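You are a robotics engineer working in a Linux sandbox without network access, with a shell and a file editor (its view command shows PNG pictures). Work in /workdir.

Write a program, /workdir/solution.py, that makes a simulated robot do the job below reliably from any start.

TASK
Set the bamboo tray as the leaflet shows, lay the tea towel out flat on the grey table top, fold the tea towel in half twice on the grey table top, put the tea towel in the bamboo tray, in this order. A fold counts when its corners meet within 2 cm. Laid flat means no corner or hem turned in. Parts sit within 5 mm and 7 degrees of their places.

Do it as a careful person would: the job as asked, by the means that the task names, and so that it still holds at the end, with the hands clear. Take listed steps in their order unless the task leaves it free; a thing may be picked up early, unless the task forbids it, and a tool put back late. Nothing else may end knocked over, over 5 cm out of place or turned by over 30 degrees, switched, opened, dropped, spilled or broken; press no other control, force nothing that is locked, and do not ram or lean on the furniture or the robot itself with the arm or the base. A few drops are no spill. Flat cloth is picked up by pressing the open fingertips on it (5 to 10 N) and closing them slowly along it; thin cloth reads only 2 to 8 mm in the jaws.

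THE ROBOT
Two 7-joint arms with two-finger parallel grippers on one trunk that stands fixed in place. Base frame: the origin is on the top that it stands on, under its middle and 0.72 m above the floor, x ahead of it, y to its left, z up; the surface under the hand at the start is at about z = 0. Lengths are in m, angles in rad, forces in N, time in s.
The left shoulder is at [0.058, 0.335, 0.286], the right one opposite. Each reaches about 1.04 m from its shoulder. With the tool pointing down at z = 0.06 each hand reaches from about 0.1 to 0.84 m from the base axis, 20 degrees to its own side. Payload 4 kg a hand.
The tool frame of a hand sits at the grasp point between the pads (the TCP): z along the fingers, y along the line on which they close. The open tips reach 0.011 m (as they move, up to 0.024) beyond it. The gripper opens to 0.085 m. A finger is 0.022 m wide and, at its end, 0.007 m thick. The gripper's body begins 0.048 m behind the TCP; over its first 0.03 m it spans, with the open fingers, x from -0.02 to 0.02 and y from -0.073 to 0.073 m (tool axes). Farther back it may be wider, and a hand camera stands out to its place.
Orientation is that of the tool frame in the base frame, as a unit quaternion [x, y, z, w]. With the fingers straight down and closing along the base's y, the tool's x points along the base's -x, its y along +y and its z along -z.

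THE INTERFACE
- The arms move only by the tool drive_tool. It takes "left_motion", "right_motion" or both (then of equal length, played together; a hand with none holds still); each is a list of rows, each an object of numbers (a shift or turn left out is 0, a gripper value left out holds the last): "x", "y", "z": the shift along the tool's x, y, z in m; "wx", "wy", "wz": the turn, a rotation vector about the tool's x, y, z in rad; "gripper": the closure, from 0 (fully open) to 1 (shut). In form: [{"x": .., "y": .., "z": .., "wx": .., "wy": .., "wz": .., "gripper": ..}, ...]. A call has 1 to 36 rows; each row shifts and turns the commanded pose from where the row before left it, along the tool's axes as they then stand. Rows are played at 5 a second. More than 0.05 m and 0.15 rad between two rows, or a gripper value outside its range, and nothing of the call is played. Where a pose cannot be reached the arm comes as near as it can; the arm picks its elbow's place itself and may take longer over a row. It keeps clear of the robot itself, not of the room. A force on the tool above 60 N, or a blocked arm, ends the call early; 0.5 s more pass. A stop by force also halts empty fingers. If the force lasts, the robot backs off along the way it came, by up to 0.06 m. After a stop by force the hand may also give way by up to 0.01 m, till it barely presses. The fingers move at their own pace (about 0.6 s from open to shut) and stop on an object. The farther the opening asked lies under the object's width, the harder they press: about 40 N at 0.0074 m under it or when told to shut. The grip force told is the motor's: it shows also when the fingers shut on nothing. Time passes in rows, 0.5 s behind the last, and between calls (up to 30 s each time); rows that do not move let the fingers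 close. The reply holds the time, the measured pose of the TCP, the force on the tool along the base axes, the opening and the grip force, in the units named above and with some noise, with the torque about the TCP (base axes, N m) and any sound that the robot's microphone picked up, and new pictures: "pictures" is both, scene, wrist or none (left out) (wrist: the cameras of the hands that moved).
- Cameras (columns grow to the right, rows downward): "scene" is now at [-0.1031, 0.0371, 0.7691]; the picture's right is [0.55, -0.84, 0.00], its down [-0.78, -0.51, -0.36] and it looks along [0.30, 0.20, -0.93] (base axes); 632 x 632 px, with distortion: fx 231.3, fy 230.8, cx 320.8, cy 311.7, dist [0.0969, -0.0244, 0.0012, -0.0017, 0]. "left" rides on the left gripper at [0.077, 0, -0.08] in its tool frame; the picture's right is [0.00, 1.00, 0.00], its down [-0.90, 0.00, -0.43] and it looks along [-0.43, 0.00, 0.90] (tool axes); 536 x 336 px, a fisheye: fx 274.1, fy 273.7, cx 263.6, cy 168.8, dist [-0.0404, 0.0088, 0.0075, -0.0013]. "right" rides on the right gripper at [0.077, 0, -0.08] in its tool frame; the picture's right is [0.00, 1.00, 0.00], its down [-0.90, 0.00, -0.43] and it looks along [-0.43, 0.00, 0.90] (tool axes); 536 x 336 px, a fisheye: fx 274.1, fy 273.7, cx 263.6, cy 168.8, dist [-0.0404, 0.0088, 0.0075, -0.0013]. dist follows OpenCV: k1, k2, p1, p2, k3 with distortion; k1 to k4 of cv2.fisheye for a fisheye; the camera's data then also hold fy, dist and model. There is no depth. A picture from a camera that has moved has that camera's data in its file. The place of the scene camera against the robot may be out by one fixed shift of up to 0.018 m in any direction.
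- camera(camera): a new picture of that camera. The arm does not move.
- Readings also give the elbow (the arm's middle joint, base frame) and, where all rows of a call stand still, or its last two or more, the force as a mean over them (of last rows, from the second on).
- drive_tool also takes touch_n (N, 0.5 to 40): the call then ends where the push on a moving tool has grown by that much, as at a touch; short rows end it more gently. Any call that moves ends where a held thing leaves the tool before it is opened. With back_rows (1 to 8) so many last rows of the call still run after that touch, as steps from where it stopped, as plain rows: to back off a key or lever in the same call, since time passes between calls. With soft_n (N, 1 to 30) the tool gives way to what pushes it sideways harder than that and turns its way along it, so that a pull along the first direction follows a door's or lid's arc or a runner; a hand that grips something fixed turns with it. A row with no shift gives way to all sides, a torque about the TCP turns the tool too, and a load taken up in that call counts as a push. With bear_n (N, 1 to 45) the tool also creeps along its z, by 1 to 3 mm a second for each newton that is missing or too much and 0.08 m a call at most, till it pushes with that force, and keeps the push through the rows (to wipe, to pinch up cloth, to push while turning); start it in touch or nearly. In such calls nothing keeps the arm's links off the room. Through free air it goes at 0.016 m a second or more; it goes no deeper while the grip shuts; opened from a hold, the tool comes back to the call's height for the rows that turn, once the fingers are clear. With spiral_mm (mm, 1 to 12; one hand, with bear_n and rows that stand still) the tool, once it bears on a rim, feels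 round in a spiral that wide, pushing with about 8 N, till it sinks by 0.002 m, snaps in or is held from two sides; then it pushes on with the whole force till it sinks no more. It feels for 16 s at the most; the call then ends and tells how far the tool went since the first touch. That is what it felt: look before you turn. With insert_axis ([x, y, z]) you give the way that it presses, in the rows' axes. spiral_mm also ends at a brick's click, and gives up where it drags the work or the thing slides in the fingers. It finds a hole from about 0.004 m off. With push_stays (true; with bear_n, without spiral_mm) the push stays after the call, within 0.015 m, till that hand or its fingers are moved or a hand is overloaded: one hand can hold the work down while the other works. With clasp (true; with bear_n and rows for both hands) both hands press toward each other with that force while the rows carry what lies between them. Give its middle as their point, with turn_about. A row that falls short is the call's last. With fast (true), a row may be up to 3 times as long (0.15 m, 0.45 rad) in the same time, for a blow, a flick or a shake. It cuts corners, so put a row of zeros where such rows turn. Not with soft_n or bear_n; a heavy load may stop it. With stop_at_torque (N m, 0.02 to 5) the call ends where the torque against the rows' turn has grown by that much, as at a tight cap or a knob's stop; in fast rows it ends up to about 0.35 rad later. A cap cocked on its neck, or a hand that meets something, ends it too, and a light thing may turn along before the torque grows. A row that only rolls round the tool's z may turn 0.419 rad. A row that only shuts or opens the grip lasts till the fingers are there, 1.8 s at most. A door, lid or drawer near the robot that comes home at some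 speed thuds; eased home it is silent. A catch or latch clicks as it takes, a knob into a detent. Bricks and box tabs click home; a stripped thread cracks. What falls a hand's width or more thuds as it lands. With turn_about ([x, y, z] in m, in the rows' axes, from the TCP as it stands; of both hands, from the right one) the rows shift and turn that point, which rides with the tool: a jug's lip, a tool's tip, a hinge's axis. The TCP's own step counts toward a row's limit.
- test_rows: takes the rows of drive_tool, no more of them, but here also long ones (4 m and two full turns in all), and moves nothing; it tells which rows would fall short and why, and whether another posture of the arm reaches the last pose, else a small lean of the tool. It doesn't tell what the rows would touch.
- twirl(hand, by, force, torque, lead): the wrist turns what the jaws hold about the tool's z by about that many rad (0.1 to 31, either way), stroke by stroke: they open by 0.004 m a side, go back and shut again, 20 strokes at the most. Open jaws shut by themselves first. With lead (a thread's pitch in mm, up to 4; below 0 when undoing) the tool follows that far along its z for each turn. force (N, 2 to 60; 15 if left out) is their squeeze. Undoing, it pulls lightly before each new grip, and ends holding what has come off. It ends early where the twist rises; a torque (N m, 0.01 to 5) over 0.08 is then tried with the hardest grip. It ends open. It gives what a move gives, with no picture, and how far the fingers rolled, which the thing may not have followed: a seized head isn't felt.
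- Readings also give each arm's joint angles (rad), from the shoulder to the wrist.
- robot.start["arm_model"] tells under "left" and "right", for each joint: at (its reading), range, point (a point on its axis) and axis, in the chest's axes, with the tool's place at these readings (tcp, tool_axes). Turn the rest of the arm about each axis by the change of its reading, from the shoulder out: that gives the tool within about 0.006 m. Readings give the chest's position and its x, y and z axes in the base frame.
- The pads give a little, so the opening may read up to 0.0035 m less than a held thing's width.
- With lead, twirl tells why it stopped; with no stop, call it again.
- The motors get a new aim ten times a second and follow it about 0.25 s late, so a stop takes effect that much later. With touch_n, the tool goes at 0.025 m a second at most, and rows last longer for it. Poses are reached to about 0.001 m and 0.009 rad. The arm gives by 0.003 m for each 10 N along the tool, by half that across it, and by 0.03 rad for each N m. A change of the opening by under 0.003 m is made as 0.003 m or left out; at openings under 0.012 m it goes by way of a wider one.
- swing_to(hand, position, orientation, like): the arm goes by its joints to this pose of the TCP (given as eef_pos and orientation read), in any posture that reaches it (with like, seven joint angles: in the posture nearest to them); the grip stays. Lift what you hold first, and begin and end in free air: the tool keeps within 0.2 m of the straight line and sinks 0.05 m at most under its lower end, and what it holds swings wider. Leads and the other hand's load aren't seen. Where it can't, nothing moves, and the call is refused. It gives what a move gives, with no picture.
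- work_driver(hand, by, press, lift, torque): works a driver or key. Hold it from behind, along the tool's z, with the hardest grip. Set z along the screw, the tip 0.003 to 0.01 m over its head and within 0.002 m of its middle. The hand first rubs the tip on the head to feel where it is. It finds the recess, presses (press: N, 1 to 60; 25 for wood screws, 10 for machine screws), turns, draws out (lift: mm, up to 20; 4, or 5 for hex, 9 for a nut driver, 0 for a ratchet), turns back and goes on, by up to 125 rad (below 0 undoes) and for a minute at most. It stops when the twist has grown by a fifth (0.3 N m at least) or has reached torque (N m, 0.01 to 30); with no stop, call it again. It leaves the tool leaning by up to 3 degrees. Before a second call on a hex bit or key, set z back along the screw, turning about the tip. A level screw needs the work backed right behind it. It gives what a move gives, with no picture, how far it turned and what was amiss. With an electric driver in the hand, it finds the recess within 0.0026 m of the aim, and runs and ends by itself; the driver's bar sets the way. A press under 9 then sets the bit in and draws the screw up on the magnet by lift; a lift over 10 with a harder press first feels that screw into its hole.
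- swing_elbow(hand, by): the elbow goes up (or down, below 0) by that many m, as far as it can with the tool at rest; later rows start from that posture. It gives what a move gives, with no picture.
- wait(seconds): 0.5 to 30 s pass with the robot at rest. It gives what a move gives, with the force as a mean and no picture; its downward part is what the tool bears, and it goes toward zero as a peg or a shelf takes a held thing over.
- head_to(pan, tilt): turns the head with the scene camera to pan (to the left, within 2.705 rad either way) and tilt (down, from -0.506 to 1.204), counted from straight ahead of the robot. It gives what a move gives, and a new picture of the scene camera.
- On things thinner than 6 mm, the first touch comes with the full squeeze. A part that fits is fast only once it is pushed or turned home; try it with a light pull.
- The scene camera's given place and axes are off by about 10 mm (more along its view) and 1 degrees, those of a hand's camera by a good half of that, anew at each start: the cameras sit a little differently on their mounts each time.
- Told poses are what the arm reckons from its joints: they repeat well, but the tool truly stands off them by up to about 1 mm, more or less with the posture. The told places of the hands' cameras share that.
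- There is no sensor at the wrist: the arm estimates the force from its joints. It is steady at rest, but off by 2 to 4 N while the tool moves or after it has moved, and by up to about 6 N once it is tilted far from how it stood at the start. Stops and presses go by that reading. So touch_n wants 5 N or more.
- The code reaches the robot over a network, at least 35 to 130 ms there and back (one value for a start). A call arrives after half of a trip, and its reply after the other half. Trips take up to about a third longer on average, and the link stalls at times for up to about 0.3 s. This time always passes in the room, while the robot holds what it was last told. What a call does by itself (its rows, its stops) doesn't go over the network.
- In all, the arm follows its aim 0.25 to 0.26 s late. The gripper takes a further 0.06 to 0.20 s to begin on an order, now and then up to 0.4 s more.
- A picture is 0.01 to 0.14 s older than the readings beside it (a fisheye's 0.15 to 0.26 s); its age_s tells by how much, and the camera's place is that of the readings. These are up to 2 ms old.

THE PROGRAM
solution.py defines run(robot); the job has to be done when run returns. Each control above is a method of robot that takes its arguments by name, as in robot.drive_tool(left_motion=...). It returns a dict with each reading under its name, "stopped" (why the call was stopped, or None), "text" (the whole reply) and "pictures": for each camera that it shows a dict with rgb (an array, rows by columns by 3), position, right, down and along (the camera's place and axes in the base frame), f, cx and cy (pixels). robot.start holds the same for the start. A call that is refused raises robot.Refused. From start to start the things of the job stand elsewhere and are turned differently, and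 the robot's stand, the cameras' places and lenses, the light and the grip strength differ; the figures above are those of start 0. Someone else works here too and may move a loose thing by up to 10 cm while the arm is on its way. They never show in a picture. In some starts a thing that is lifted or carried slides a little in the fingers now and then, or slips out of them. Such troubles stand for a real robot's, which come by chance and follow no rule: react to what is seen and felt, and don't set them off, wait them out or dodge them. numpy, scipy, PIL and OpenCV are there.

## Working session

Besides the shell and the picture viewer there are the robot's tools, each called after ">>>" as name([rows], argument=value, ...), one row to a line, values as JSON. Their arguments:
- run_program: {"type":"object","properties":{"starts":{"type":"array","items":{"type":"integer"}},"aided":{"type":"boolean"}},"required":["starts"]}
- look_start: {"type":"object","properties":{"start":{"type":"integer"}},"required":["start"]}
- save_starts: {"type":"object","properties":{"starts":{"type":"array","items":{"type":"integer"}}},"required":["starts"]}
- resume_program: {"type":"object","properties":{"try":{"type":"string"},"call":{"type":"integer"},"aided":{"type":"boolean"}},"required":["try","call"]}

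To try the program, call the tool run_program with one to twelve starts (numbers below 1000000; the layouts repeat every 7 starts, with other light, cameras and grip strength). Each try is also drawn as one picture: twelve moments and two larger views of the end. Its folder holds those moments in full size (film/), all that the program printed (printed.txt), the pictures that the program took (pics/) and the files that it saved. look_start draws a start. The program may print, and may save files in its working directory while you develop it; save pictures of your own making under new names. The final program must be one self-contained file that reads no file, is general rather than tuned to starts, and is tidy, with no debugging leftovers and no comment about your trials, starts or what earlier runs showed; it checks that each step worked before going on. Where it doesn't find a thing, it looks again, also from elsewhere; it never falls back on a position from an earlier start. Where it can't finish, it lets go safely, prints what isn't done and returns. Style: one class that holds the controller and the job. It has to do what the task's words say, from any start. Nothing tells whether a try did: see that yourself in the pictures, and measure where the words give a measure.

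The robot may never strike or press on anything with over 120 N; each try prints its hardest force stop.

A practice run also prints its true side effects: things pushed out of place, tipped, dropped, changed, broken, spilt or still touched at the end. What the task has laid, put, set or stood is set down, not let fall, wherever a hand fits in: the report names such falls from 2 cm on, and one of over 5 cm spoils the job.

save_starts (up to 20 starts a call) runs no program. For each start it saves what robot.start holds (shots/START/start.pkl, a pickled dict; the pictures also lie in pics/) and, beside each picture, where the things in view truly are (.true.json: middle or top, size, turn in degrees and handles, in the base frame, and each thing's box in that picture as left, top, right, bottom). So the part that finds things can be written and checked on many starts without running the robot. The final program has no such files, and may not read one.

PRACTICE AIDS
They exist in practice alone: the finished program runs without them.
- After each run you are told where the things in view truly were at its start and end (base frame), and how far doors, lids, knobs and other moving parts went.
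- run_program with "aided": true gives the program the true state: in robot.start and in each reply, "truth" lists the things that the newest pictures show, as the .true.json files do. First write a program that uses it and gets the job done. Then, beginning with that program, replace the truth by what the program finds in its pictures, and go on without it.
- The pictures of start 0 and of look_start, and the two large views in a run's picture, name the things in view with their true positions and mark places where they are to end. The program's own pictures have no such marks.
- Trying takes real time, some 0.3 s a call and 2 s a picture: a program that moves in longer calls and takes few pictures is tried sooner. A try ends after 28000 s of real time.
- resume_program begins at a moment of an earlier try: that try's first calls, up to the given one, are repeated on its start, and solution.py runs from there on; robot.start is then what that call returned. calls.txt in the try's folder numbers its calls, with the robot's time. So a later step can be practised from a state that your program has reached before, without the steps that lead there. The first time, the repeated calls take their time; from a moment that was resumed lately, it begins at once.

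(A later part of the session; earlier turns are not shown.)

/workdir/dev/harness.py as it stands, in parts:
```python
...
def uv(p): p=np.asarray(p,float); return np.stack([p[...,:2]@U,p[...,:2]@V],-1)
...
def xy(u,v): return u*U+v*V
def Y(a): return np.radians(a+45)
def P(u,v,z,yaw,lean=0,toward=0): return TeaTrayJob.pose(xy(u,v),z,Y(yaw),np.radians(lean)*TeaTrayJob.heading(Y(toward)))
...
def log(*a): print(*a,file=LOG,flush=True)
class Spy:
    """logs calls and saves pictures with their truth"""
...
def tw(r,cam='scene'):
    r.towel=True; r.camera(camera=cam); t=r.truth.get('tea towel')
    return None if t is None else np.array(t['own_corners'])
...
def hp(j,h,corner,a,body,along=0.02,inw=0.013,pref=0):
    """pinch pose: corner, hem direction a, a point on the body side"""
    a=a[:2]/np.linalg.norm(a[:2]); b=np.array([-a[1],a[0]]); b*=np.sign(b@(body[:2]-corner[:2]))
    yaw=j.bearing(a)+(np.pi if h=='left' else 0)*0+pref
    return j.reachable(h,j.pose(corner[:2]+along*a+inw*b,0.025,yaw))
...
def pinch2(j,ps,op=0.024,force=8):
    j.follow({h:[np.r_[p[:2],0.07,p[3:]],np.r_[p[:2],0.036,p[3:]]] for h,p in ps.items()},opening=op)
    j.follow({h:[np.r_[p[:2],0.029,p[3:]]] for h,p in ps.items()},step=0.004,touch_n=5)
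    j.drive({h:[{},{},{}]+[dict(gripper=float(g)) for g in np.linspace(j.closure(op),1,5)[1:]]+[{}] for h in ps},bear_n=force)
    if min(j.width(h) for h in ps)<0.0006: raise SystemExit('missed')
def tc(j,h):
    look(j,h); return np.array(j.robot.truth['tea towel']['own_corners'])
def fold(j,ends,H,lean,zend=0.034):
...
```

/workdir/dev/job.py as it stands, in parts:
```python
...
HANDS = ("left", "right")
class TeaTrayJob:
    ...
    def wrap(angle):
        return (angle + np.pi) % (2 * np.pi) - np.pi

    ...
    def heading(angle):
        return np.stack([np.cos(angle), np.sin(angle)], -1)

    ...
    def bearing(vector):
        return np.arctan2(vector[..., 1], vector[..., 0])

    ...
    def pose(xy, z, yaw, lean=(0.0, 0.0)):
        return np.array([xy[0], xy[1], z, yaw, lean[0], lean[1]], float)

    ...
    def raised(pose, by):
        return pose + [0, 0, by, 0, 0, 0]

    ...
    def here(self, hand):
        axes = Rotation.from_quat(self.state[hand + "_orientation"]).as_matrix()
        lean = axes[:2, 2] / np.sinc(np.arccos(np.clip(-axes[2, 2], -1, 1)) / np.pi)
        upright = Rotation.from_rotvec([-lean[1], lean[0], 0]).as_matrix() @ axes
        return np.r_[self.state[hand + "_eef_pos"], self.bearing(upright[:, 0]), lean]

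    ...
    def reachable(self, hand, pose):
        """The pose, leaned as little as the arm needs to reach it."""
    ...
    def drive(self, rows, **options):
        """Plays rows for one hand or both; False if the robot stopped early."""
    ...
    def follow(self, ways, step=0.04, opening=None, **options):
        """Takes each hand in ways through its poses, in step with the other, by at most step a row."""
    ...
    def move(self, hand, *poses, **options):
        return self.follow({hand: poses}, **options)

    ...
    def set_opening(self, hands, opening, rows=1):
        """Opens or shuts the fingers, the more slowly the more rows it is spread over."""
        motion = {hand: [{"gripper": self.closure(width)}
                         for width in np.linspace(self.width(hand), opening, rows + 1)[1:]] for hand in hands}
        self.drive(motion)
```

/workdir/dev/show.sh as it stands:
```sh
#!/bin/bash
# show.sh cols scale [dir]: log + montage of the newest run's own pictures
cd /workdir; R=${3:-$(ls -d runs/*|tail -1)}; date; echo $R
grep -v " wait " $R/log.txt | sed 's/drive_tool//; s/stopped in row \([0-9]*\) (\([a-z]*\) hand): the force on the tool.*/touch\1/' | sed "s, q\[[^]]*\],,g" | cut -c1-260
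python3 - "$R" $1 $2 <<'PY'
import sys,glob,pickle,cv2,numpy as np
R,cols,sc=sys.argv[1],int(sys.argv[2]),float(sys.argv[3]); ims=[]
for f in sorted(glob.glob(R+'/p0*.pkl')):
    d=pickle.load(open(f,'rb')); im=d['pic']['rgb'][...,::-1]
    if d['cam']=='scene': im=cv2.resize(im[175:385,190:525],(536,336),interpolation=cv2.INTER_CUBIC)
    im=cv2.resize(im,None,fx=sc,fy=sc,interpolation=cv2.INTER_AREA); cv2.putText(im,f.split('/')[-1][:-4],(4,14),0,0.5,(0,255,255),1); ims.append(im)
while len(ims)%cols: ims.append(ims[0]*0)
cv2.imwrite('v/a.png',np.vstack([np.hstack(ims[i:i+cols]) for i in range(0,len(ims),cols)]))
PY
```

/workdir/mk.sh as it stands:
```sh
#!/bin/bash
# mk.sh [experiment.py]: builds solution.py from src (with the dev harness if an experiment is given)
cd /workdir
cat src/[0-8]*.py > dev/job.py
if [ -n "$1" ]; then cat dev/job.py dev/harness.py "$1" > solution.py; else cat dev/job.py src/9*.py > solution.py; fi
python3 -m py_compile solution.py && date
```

View /workdir/v/a.png

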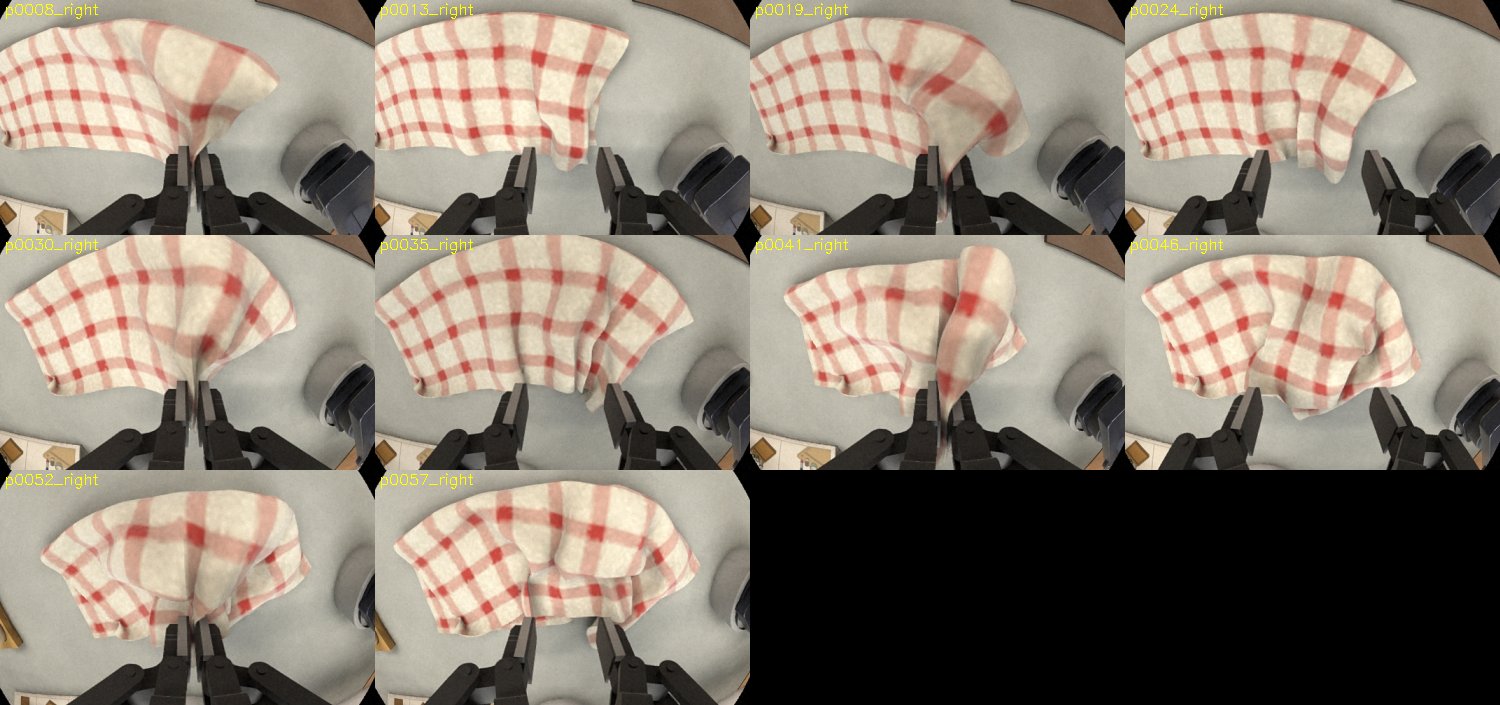

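```bash
cd /workdir && cat >> dev/harness.py <<'EOF'
def lay3(j,drop,end,way,travel):
    """lays along table yaw `way`, the hands' middle ending at end (u,v)"""
    L,R=HANDS; r=j.robot; a,b=j.here(L),j.here(R); d=a[:2]-b[:2]; span=np.linalg.norm(d)
    n=j.heading(Y(way)); t=j.heading(Y(90 if way==0 else 0)); rot=j.wrap(j.bearing(t)-j.bearing(d)); yl,yr=a[3]+rot,b[3]+rot; e=xy(*end)
    def at(k,z,span): c=e-n*travel*(1-k); return {L:j.reachable(L,j.pose(c+t*span/2,z,yl)),R:j.reachable(R,j.pose(c-t*span/2,z,yr))}
    def go(ps,**k): return j.follow({h:[p[h] for p in ps] for h in HANDS},**k)
    go([{L:j.raised(a,0.08),R:j.raised(b,0.08)},at(0.4,drop+0.04,span-0.01),at(0,drop+0.04,span-0.01)])
    go([at(0,drop+0.04,span+0.1)],step=0.002,touch_n=5)
    span=np.linalg.norm(j.here(L)[:2]-j.here(R)[:2])-0.006; log('span',span); tw(r)
    go([at(0.1,drop+0.01,span),at(0.3,0.85*drop,span),at(0.5,0.63*drop,span),at(0.7,0.4*drop,span),at(1,0.034,span)],step=0.03)
    j.set_opening([L,R],0.04)
    j.follow({h:[j.raised(j.here(h),0.08)] for h in HANDS})
    return tw(r)
EOF
cat > dev/e15.py <<'EOF'
def run(robot):
    r=Spy(robot); j=r.job=TeaTrayJob(r); L='left'; R='right'
    c=tw(r)
    pinch2(j,{R:hp(j,R,c[0],c[3]-c[0],c[1],0.018,0.014),L:hp(j,L,c[3],c[0]-c[3],c[1],0.018,0.014)},0.036)
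    c=lay3(j,0.27,(0.43,-0.17),0,0.3)
    pinch2(j,{R:hp(j,R,c[1],c[2]-c[1],c[0],0.018,0.014),L:hp(j,L,c[2],c[1]-c[2],c[0],0.018,0.014)},0.036)
    c=tw(r)
    fold(j,{L:c[3,:2]-0.018*V-0.02*U,R:c[0,:2]+0.018*V-0.02*U},0.105,25)
    j.follow({L:[P(0.45,-0.02,0.2,-90),P(0.65,0.0,0.25,-90)],R:[P(0.36,-0.2,0.25,90)]},opening=0.085); c=tc(j,R)
EOF
./mk.sh dev/e15.py
```

```text
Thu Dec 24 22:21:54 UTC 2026
```

>>> resume_program(try="020_start5", call=269, aided=true)

```text
start 5: the program crashed; ended at 427 s after 14 calls; force stops 0; side effects: tea towel is still touched; picture: runs/024_start5/film.png
truly, at the start (base frame, m): brewing cup middle [0.388, 0.118, 0.037], turned 35.0 degrees; steel infuser middle [0.258, 0.025, 0.032], turned 35.0 degrees; china lid middle [0.379, 0.01, 0.021], turned 35.0 degrees; tasting bowl middle [0.306, -0.042, 0.027], turned 35.0 degrees; sample jar middle [0.446, 0.054, 0.032], turned 35.0 degrees; sand timer middle [0.32, 0.075, 0.042], turned 35.0 degrees; tea towel middle [0.588, 0.655, 0.017], its own corners [[0.648, 0.542, 0.001], [0.746, 0.611, 0.001], [0.558, 0.821, 0.001], [0.446, 0.727, 0.001]], 43% lying open; grey table top top [0.235, 0.289, 0.0], turned -135.0 degrees; bamboo tray top [0.589, 0.309, 0.006], turned 45.0 degrees; tasting leaflet middle [0.223, 0.575, 0.133], turned 53.0 degrees; short parts board middle [0.346, 0.039, 0.003], turned 35.0 degrees; bamboo tray middle [0.56, 0.338, 0.012], turned 45.0 degrees
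truly, at the end (base frame, m): brewing cup middle [0.427, 0.368, 0.037], turned 82.0 degrees; steel infuser middle [0.428, 0.367, 0.052], turned 77.0 degrees; china lid middle [0.427, 0.367, 0.086], turned 82.0 degrees; tasting bowl middle [0.477, 0.426, 0.032], turned -7.0 degrees; sample jar middle [0.527, 0.473, 0.032], turned 80.0 degrees; sand timer middle [0.564, 0.511, 0.042], turned 37.0 degrees; tea towel middle [0.343, 0.108, 0.002], its own corners [[0.566, 0.06, 0.001], [0.377, -0.095, 0.006], [0.136, 0.161, 0.004], [0.327, 0.325, 0.002]], 94% lying open; grey table top top [0.235, 0.289, 0.0], turned -135.0 degrees; bamboo tray top [0.603, 0.327, 0.006], turned 46.0 degrees; short parts board middle [0.162, -0.173, 0.003], turned 43.0 degrees; tasting leaflet middle [0.223, 0.575, 0.133], turned 53.0 degrees
missed
```

```bash
cd /workdir && ./dev/show.sh 3 1 | cut -c1-230
```

```text
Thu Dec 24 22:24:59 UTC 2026
runs/024_start5
1 camera scene towel [[0.143, -0.173, 0.001], [0.136, 0.1, 0.001], [0.493, 0.105, 0.013], [0.492, -0.157, 0.001]] 1.0 0.013
2  t394/4  l[0.4725, -0.1441, 0.0358] w0.0361 F[0.1, -0.6, -0.5] r[0.1602, -0.1567, 0.0354] w0.0363 F[-1.6, -0.5, -0.9] 
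3  t395/6 {'touch_n': 5} l[0.4741, -0.143, 0.0291] w0.0361 F[-1.9, 0.4, 0.2] r[0.1599, -0.1585, 0.0291] w0.0361 F[-1.4, 0.6, -0.9] 
4  t399/16 {'bear_n': 8} l[0.475, -0.1442, 0.0254] w0.0029 F[-1.1, -0.2, 8.3] r[0.1611, -0.1568, 0.0253] w0.0108 F[-2.3, 1.0, 6.6] 
5  t403/31  l[0.1305, -0.0163, 0.3071] w0.0029 F[1.4, -0.2, -0.1] r[0.1307, -0.323, 0.3072] w0.0108 F[-0.6, 0.9, -0.5] 
6  t405/37 {'touch_n': 5} l[0.131, -0.0066, 0.3088] w0.0029 F[2.0, -3.2, 0.4] r[0.1311, -0.3321, 0.3077] w0.0112 F[-3.1, 2.2, -1.7] touch8
span 0.3194812590611017
7 camera scene towel [[0.136, -0.346, 0.289], [0.15, -0.321, 0.038], [0.118, 0.012, 0.048], [0.131, 0.012, 0.284]] 0.09 0.301
8  t409/53  l[0.4323, -0.0066, 0.0361] w0.0029 F[1.0, -2.6, 0.1] r[0.4311, -0.3314, 0.034] w0.0112 F[-3.7, 3.1, 0.1] 
9  t410/56  l[0.432, -0.0048, 0.036] w0.0407 F[-0.3, -0.9, 0.2] r[0.4303, -0.3331, 0.0354] w0.04 F[-1.2, 0.2, -0.5] 
10  t411/58  l[0.4321, -0.0045, 0.116] w0.0407 F[-0.6, 0.8, -1.9] r[0.4303, -0.3321, 0.1157] w0.04 F[0.0, -0.3, -1.6] 
11 camera scene towel [[0.459, -0.342, 0.002], [0.183, -0.337, 0.001], [0.196, 0.018, 0.014], [0.452, 0.009, 0.002]] 0.99 0.018
12  t413/62  l[0.2081, -0.0011, 0.0365] w0.0367 F[-0.9, 0.7, -0.2] r[0.1972, -0.32, 0.0363] w0.0361 F[-1.5, 0.4, 0.6] 
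13  t414/65 {'touch_n': 5} l[0.2097, -0.0009, 0.0288] w0.0367 F[-2.1, -0.8, 0.4] r[0.1989, -0.3205, 0.0291] w0.0361 F[-1.9, 0.8, -0.4] 
14  t427/107 {'bear_n': 8} l[0.2099, -0.0014, 0.0268] w0.0 F[1.2, -1.9, 7.7] r[0.2002, -0.3193, 0.0253] w0.0029 F[0.0, 1.2, 7.8] 
```

View /workdir/v/a.png

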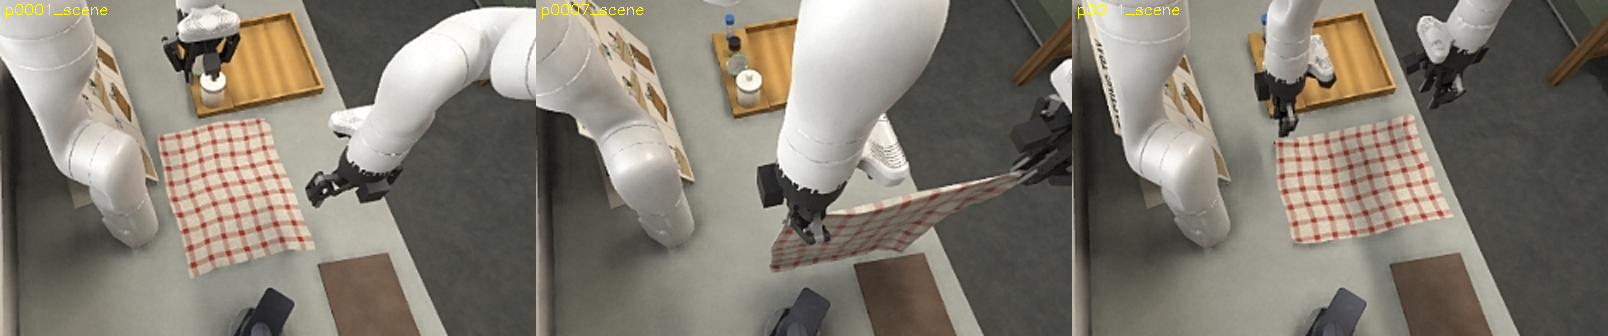

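```bash
cd /workdir && cat > dev/e16.py <<'EOF'
def run(robot):
    r=Spy(robot); j=r.job=TeaTrayJob(r); L='left'; R='right'
    c=tw(r)
    pinch2(j,{R:hp(j,R,c[0],c[3]-c[0],c[1],0.018,0.014),L:hp(j,L,c[3],c[0]-c[3],c[1],0.018,0.014)},0.036)
    c=tw(r)
    fold(j,{L:c[2,:2]-0.018*V+0.02*U,R:c[1,:2]+0.018*V+0.02*U},0.105,18)
    j.follow({L:[P(0.3,-0.08,0.2,-90),P(0.65,0.0,0.25,-90)],R:[P(0.3,-0.3,0.2,0)]},opening=0.085); j.move(R,P(0.28,-0.2,0.25,-90)); c=tc(j,R)
    m=uv((c[1]+c[0])/2); u=m[0]+0.062
    j.move(R,P(u,m[1]+0.06,0.04,-90)); j.move(R,P(u,m[1]+0.06,0.0,-90),step=0.004,touch_n=5); j.drive({R:[{},{}]},bear_n=4)
    j.move(R,P(u,-0.3575-0.026+0.06,j.here(R)[2],-90),step=0.008,bear_n=4)
    j.move(R,j.raised(j.here(R),0.05),P(u,-0.35,0.15,-90)); c=tc(j,R)
    j.move(R,P(u,-0.46,0.1,0,45,90),P(u-0.01,-0.43,0.012,0,78,90),opening=0.045); tc(j,R)
    j.move(R,P(u-0.01,-0.386,0.007,0,78,90),step=0.015); j.set_opening([R],0,3); c=tc(j,R)
    e=uv((c[2]+c[3])/2)[1]-0.024
    j.move(R,*[P(u-0.01,v,z,0,l,90) for v,z,l in[(-0.37,0.05,60),(-0.31,0.13,40),(-0.19,0.18,15),(-0.09,0.14,0),(e-0.02,0.075,0),(e,0.036,0)]],step=0.02); tc(j,R)
    j.set_opening([R],0.04,2); j.move(R,j.raised(j.here(R),0.05),step=0.02)
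    j.move(R,P(u,-0.1,0.18,-90),opening=0.085); tc(j,R)
EOF
./mk.sh dev/e16.py
```

```text
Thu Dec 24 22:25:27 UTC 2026
```

>>> resume_program(try="024_start5", call=280, aided=true)

```text
start 5: the program crashed; ended at 429 s after 9 calls; force stops 0; side effects: none; picture: runs/025_start5/film.png
truly, at the start (base frame, m): brewing cup middle [0.388, 0.118, 0.037], turned 35.0 degrees; steel infuser middle [0.258, 0.025, 0.032], turned 35.0 degrees; china lid middle [0.379, 0.01, 0.021], turned 35.0 degrees; tasting bowl middle [0.306, -0.042, 0.027], turned 35.0 degrees; sample jar middle [0.446, 0.054, 0.032], turned 35.0 degrees; sand timer middle [0.32, 0.075, 0.042], turned 35.0 degrees; tea towel middle [0.588, 0.655, 0.017], its own corners [[0.648, 0.542, 0.001], [0.746, 0.611, 0.001], [0.558, 0.821, 0.001], [0.446, 0.727, 0.001]], 43% lying open; grey table top top [0.235, 0.289, 0.0], turned -135.0 degrees; bamboo tray top [0.589, 0.309, 0.006], turned 45.0 degrees; tasting leaflet middle [0.223, 0.575, 0.133], turned 53.0 degrees; short parts board middle [0.346, 0.039, 0.003], turned 35.0 degrees; bamboo tray middle [0.56, 0.338, 0.012], turned 45.0 degrees
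truly, at the end (base frame, m): brewing cup middle [0.427, 0.368, 0.037], turned 82.0 degrees; steel infuser middle [0.428, 0.367, 0.052], turned 77.0 degrees; china lid middle [0.427, 0.367, 0.086], turned 82.0 degrees; tasting bowl middle [0.477, 0.426, 0.032], turned -7.0 degrees; sample jar middle [0.527, 0.473, 0.032], turned 80.0 degrees; sand timer middle [0.564, 0.511, 0.042], turned 37.0 degrees; tea towel middle [0.294, 0.073, 0.004], its own corners [[0.371, -0.107, 0.013], [0.376, -0.1, 0.001], [0.132, 0.155, 0.013], [0.142, 0.161, 0.023]], 51% lying open; grey table top top [0.235, 0.289, 0.0], turned -135.0 degrees; bamboo tray top [0.603, 0.327, 0.006], turned 46.0 degrees; short parts board middle [0.162, -0.173, 0.003], turned 43.0 degrees; tasting leaflet middle [0.223, 0.575, 0.133], turned 53.0 degrees
Traceback (most recent call last):
  File "solution.py", line 304, in run
    j.follow({L:[P(0.3,-0.08,0.2,-90),P(0.65,0.0,0.25,-90)],R:[P(0.3,-0.3,0.2,0)]},opening=0.085); j.move(R,P(0.28,-0.2,0.25,-90)); c=tc(j,R)
    ~~~~~~~~^^^^^^^^^^^^^^^^^^^^^^^^^^^^^^^^^^^^^^^^^^^^^^^^^^^^^^^^^^^^^^^^^^^^^^^^^^^^^^^^^^^^^
  File "solution.py", line 150, in follow
    legs = np.diff(list(paths.values()), axis=1)
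ValueError: setting an array element with a sequence. The requested array has an inhomogeneous shape after 1 dimensions. The detected shape was (2,) + inhomogeneous part.
```

```bash
cd /workdir && ./dev/show.sh 4 0.75 | cut -c1-200
```

```text
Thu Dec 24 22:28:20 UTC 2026
runs/025_start5
1 camera scene towel [[0.459, -0.342, 0.002], [0.183, -0.337, 0.001], [0.196, 0.018, 0.014], [0.452, 0.009, 0.002]] 0.99 0.018
2  t413/3  l[0.4373, -0.0094, 0.0366] w0.0367 F[-0.6, -1.1, 1.0] r[0.4447, -0.3239, 0.0351] w0.0361 F[-0.3, 0.1, -0.3] 
3  t414/6 {'touch_n': 5} l[0.4383, -0.0092, 0.0288] w0.0367 F[-0.3, -1.9, -0.1] r[0.4446, -0.324, 0.0291] w0.0361 F[-1.2, -0.5, 0.2] 
4  t422/30 {'bear_n': 8} l[0.439, -0.0095, 0.0256] w0.0029 F[-0.7, -2.0, 8.5] r[0.446, -0.3241, 0.025] w0.0033 F[-2.2, -1.5, 8.7] 
5 camera scene towel [[0.448, -0.34, 0.001], [0.199, -0.339, 0.001], [0.206, 0.017, 0.014], [0.439, 0.009, 0.002]] 0.94 0.017
6  t426/49  l[0.2256, -0.0012, 0.0314] w0.0029 F[-2.0, 0.1, 0.2] r[0.2179, -0.3214, 0.0289] w0.0029 F[-2.3, 0.7, -0.2] 
7 camera scene towel [[0.227, -0.337, 0.006], [0.201, -0.338, 0.001], [0.204, 0.017, 0.014], [0.233, 0.021, 0.012]] 0.5 0.026
8  t428/56  l[0.2257, -0.001, 0.0316] w0.0249 F[-3.1, 0.8, 0.1] r[0.218, -0.3219, 0.0294] w0.0249 F[0.3, -0.1, 1.2] 
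9  t429/61  l[0.2109, -0.0057, 0.0746] w0.0249 F[-1.4, 0.2, 0.3] r[0.2046, -0.3225, 0.0727] w0.0249 F[-0.4, -0.7, -1.2] 
```

View /workdir/v/a.png

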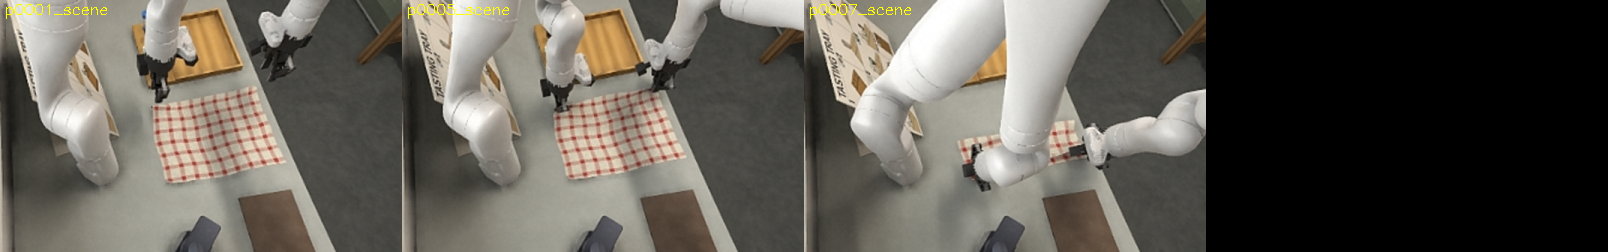

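```bash
cd /workdir; ls; cat mk.sh; cat src/00_head.py src/05_init.py src/10_motion.py
```

```text
__pycache__
dev
mk.sh
pics
runs
shots
solution.py
src
start0
v
#!/bin/bash
# mk.sh [experiment.py]: builds solution.py from src (with the dev harness if an experiment is given)
cd /workdir
cat src/[0-8]*.py > dev/job.py
if [ -n "$1" ]; then cat dev/job.py dev/harness.py "$1" > solution.py; else cat dev/job.py src/9*.py > solution.py; fi
python3 -m py_compile solution.py && date
"""Sets a tea tasting tray as its leaflet shows, then spreads, folds and stows the tea towel.

A pose is [x, y, z, yaw, lean_x, lean_y] in the base frame: the fingers point down, the hand's
camera stands out toward yaw, and the fingertips are tipped along the lean vector (rad).
"""
import cv2
import numpy as np
from scipy import ndimage
from scipy.optimize import least_squares
from scipy.spatial.transform import Rotation

UP = np.array([0.0, 0.0, 1.0])
HANDS = ("left", "right")


class TeaTrayJob:
    WRIST = 0.31

    def __init__(self, robot):
        self.robot = robot
        self.state = robot.start
        self.arms = robot.start["arm_model"]

    # ------------------------------------------------------------------ geometry

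    @staticmethod
    def wrap(angle):
        return (angle + np.pi) % (2 * np.pi) - np.pi

    @staticmethod
    def heading(angle):
        return np.stack([np.cos(angle), np.sin(angle)], -1)

    @staticmethod
    def bearing(vector):
        return np.arctan2(vector[..., 1], vector[..., 0])

    @staticmethod
    def turned(points, angle):
        c, s = np.cos(angle), np.sin(angle)
        return np.asarray(points, float) @ np.array([[c, s], [-s, c]])

    @staticmethod
    def lifted(points, z):
        points = np.asarray(points, float)
        return np.concatenate([points, np.broadcast_to(z, points.shape[:-1])[..., None]], -1)

    @staticmethod
    def pose(xy, z, yaw, lean=(0.0, 0.0)):
        return np.array([xy[0], xy[1], z, yaw, lean[0], lean[1]], float)

    @staticmethod
    def raised(pose, by):
        return pose + [0, 0, by, 0, 0, 0]

    @staticmethod
    def tool_axes(pose):
        c, s = np.cos(pose[3]), np.sin(pose[3])
        upright = np.array([[c, s, 0], [s, -c, 0], [0, 0, -1]])
        return Rotation.from_rotvec([pose[5], -pose[4], 0]).as_matrix() @ upright

    @staticmethod
    def tip_reach(width):
        """How far the fingertips stand out beyond the TCP at this opening."""
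        return 0.024 - 0.013 * (width / 0.085) ** 2.6

    # ------------------------------------------------------------------ arms

    def here(self, hand):
        axes = Rotation.from_quat(self.state[hand + "_orientation"]).as_matrix()
        lean = axes[:2, 2] / np.sinc(np.arccos(np.clip(-axes[2, 2], -1, 1)) / np.pi)
        upright = Rotation.from_rotvec([-lean[1], lean[0], 0]).as_matrix() @ axes
        return np.r_[self.state[hand + "_eef_pos"], self.bearing(upright[:, 0]), lean]

    def width(self, hand):
        return self.state[hand + "_width"]

    def foot(self, hand):
        """Where the arm stands on the table."""
        return np.add(self.arms[hand]["point"][0], self.state["chest position"])[:2]

    def outward(self, hand, pose):
        """The bearing of the wrist from the arm's foot."""
        return self.bearing(pose[:2] - self.WRIST * self.tool_axes(pose)[:2, 2] - self.foot(hand))

    def forward_kinematics(self, hand, joints):
        arm = self.arms[hand]
        turn, shift = np.eye(3), np.array(self.state["chest position"], float)
        points, axes = [], []
        for point, axis, rest, angle in zip(arm["point"], arm["axis"], arm["at"], joints):
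            points.append(turn @ point + shift)
            axes.append(turn @ axis)
            turn = turn @ cv2.Rodrigues(np.multiply(axis, angle - rest))[0]
            shift = points[-1] - turn @ point
        return turn @ arm["tcp"] + shift, turn @ np.transpose(arm["tool_axes"]), np.array(points), np.array(axes)

    def posture(self, hand, pose):
        """Joint angles that reach the pose with the elbow up, or None."""
        sense, out = self.arms[hand]["axis"][0][2], self.outward(hand, pose)
        joints = np.array([sense * out, 0.6, 0, 1.5, 0, 1.0, sense * self.wrap(pose[3] - out)])
        low, high = np.transpose(self.arms[hand]["range"])
        wanted = self.tool_axes(pose)
        for _ in range(30):
            tcp, tool, points, axes = self.forward_kinematics(hand, joints)
            error = np.r_[pose[:3] - tcp, 0.3 * Rotation.from_matrix(wanted @ tool.T).as_rotvec()]
            if np.linalg.norm(error) < 1e-3:
                return joints
            jacobian = np.vstack([np.cross(axes, tcp - points).T, 0.3 * axes.T])
            jacobian[:, 2] = 0
            joints += jacobian.T @ np.linalg.solve(jacobian @ jacobian.T + 1e-3 * np.eye(6), error)
            joints = np.clip(joints, low + 0.06, high - 0.06)
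        return None

    def reachable(self, hand, pose):
        """The pose, leaned as little as the arm needs to reach it."""
        away = self.heading(self.bearing(pose[:2] - self.foot(hand)))
        if np.linalg.norm(pose[:2] - self.foot(hand)) < 0.35:
            away = -away
        for lean in np.arange(0, 0.8, 0.06):
            leaned = pose + np.r_[0, 0, 0, 0, lean * away]
            if self.posture(hand, leaned) is not None:
                return leaned
        return pose

    def unwound(self, hand, poses):
        """The present pose and the given ones, with yaws that keep the last joint off its stops."""
        path = [self.here(hand)]
        out = self.outward(hand, path[0])
        joint = self.arms[hand]["axis"][0][2] * self.state[hand + "_joint angles"][6]
        twist = joint + self.wrap(path[0][3] - out - joint)
        for pose in poses:
            new_out = self.outward(hand, pose)
            new_twist = self.wrap(pose[3] - new_out)
            path.append(np.r_[pose[:3], path[-1][3] + new_twist - twist + self.wrap(new_out - out), pose[4:]])
            out, twist = new_out, new_twist

    def drive(self, rows, **options):
        """Plays rows for one hand or both; False if the robot stopped early."""
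        for first in range(0, len(next(iter(rows.values()))), 36):
            motion = {hand + "_motion": part[first:first + 36] for hand, part in rows.items()}
            self.state = self.robot.drive_tool(**motion, **options)
            if self.state["stopped"]:
                return False
        return True

    def follow(self, ways, step=0.04, opening=None, **options):
        """Takes each hand in ways through its poses, in step with the other, by at most step a row."""
        paths = {hand: self.unwound(hand, poses) for hand, poses in ways.items()}
        legs = np.diff(list(paths.values()), axis=1)
        needed = np.maximum(np.linalg.norm(legs[..., :3], axis=-1) / step,
                            np.linalg.norm(legs[..., 3:], axis=-1) / min(0.13, 4 * step))
        counts = np.maximum(1, np.ceil(needed.max(0))).astype(int)
        rows = {}
        for hand, path in paths.items():
            poses = [path[0]]
            for start, end, count in zip(path, path[1:], counts):
                poses.extend(np.linspace(start, end, count + 1)[1:])
            rows[hand] = []
            for start, end in zip(poses, poses[1:]):
                axes = self.tool_axes(start)
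                turn = Rotation.from_matrix(axes.T @ self.tool_axes(end)).as_rotvec()
                values = np.r_[axes.T @ (end - start)[:3], turn].tolist()
                rows[hand].append(dict(zip(("x", "y", "z", "wx", "wy", "wz"), values)))
            if opening is not None:
                rows[hand][0]["gripper"] = self.closure(opening)
        return self.drive(rows, **options)

    def move(self, hand, *poses, **options):
        return self.follow({hand: poses}, **options)

    def miss(self, hand, pose):
        return np.linalg.norm(self.here(hand)[:3] - pose[:3])

    def swing(self, hand, pose):
        """Goes to a pose in free air by the joints, which also brings the elbow up."""
        joints = self.posture(hand, pose)
        if joints is None:
            return False
        try:
            self.state = self.robot.swing_to(
                hand=hand, position=pose[:3].tolist(), like=joints.tolist(),
                orientation=Rotation.from_matrix(self.tool_axes(pose)).as_quat().tolist())
        except self.robot.Refused:
            return False
        return self.miss(hand, pose) < 0.01

    @staticmethod
    def closure(opening):
        return float(np.clip(1 - opening / 0.085, 0, 1))

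    def set_opening(self, hands, opening, rows=1):
        """Opens or shuts the fingers, the more slowly the more rows it is spread over."""
        motion = {hand: [{"gripper": self.closure(width)}
                         for width in np.linspace(self.width(hand), opening, rows + 1)[1:]] for hand in hands}
        self.drive(motion)
```

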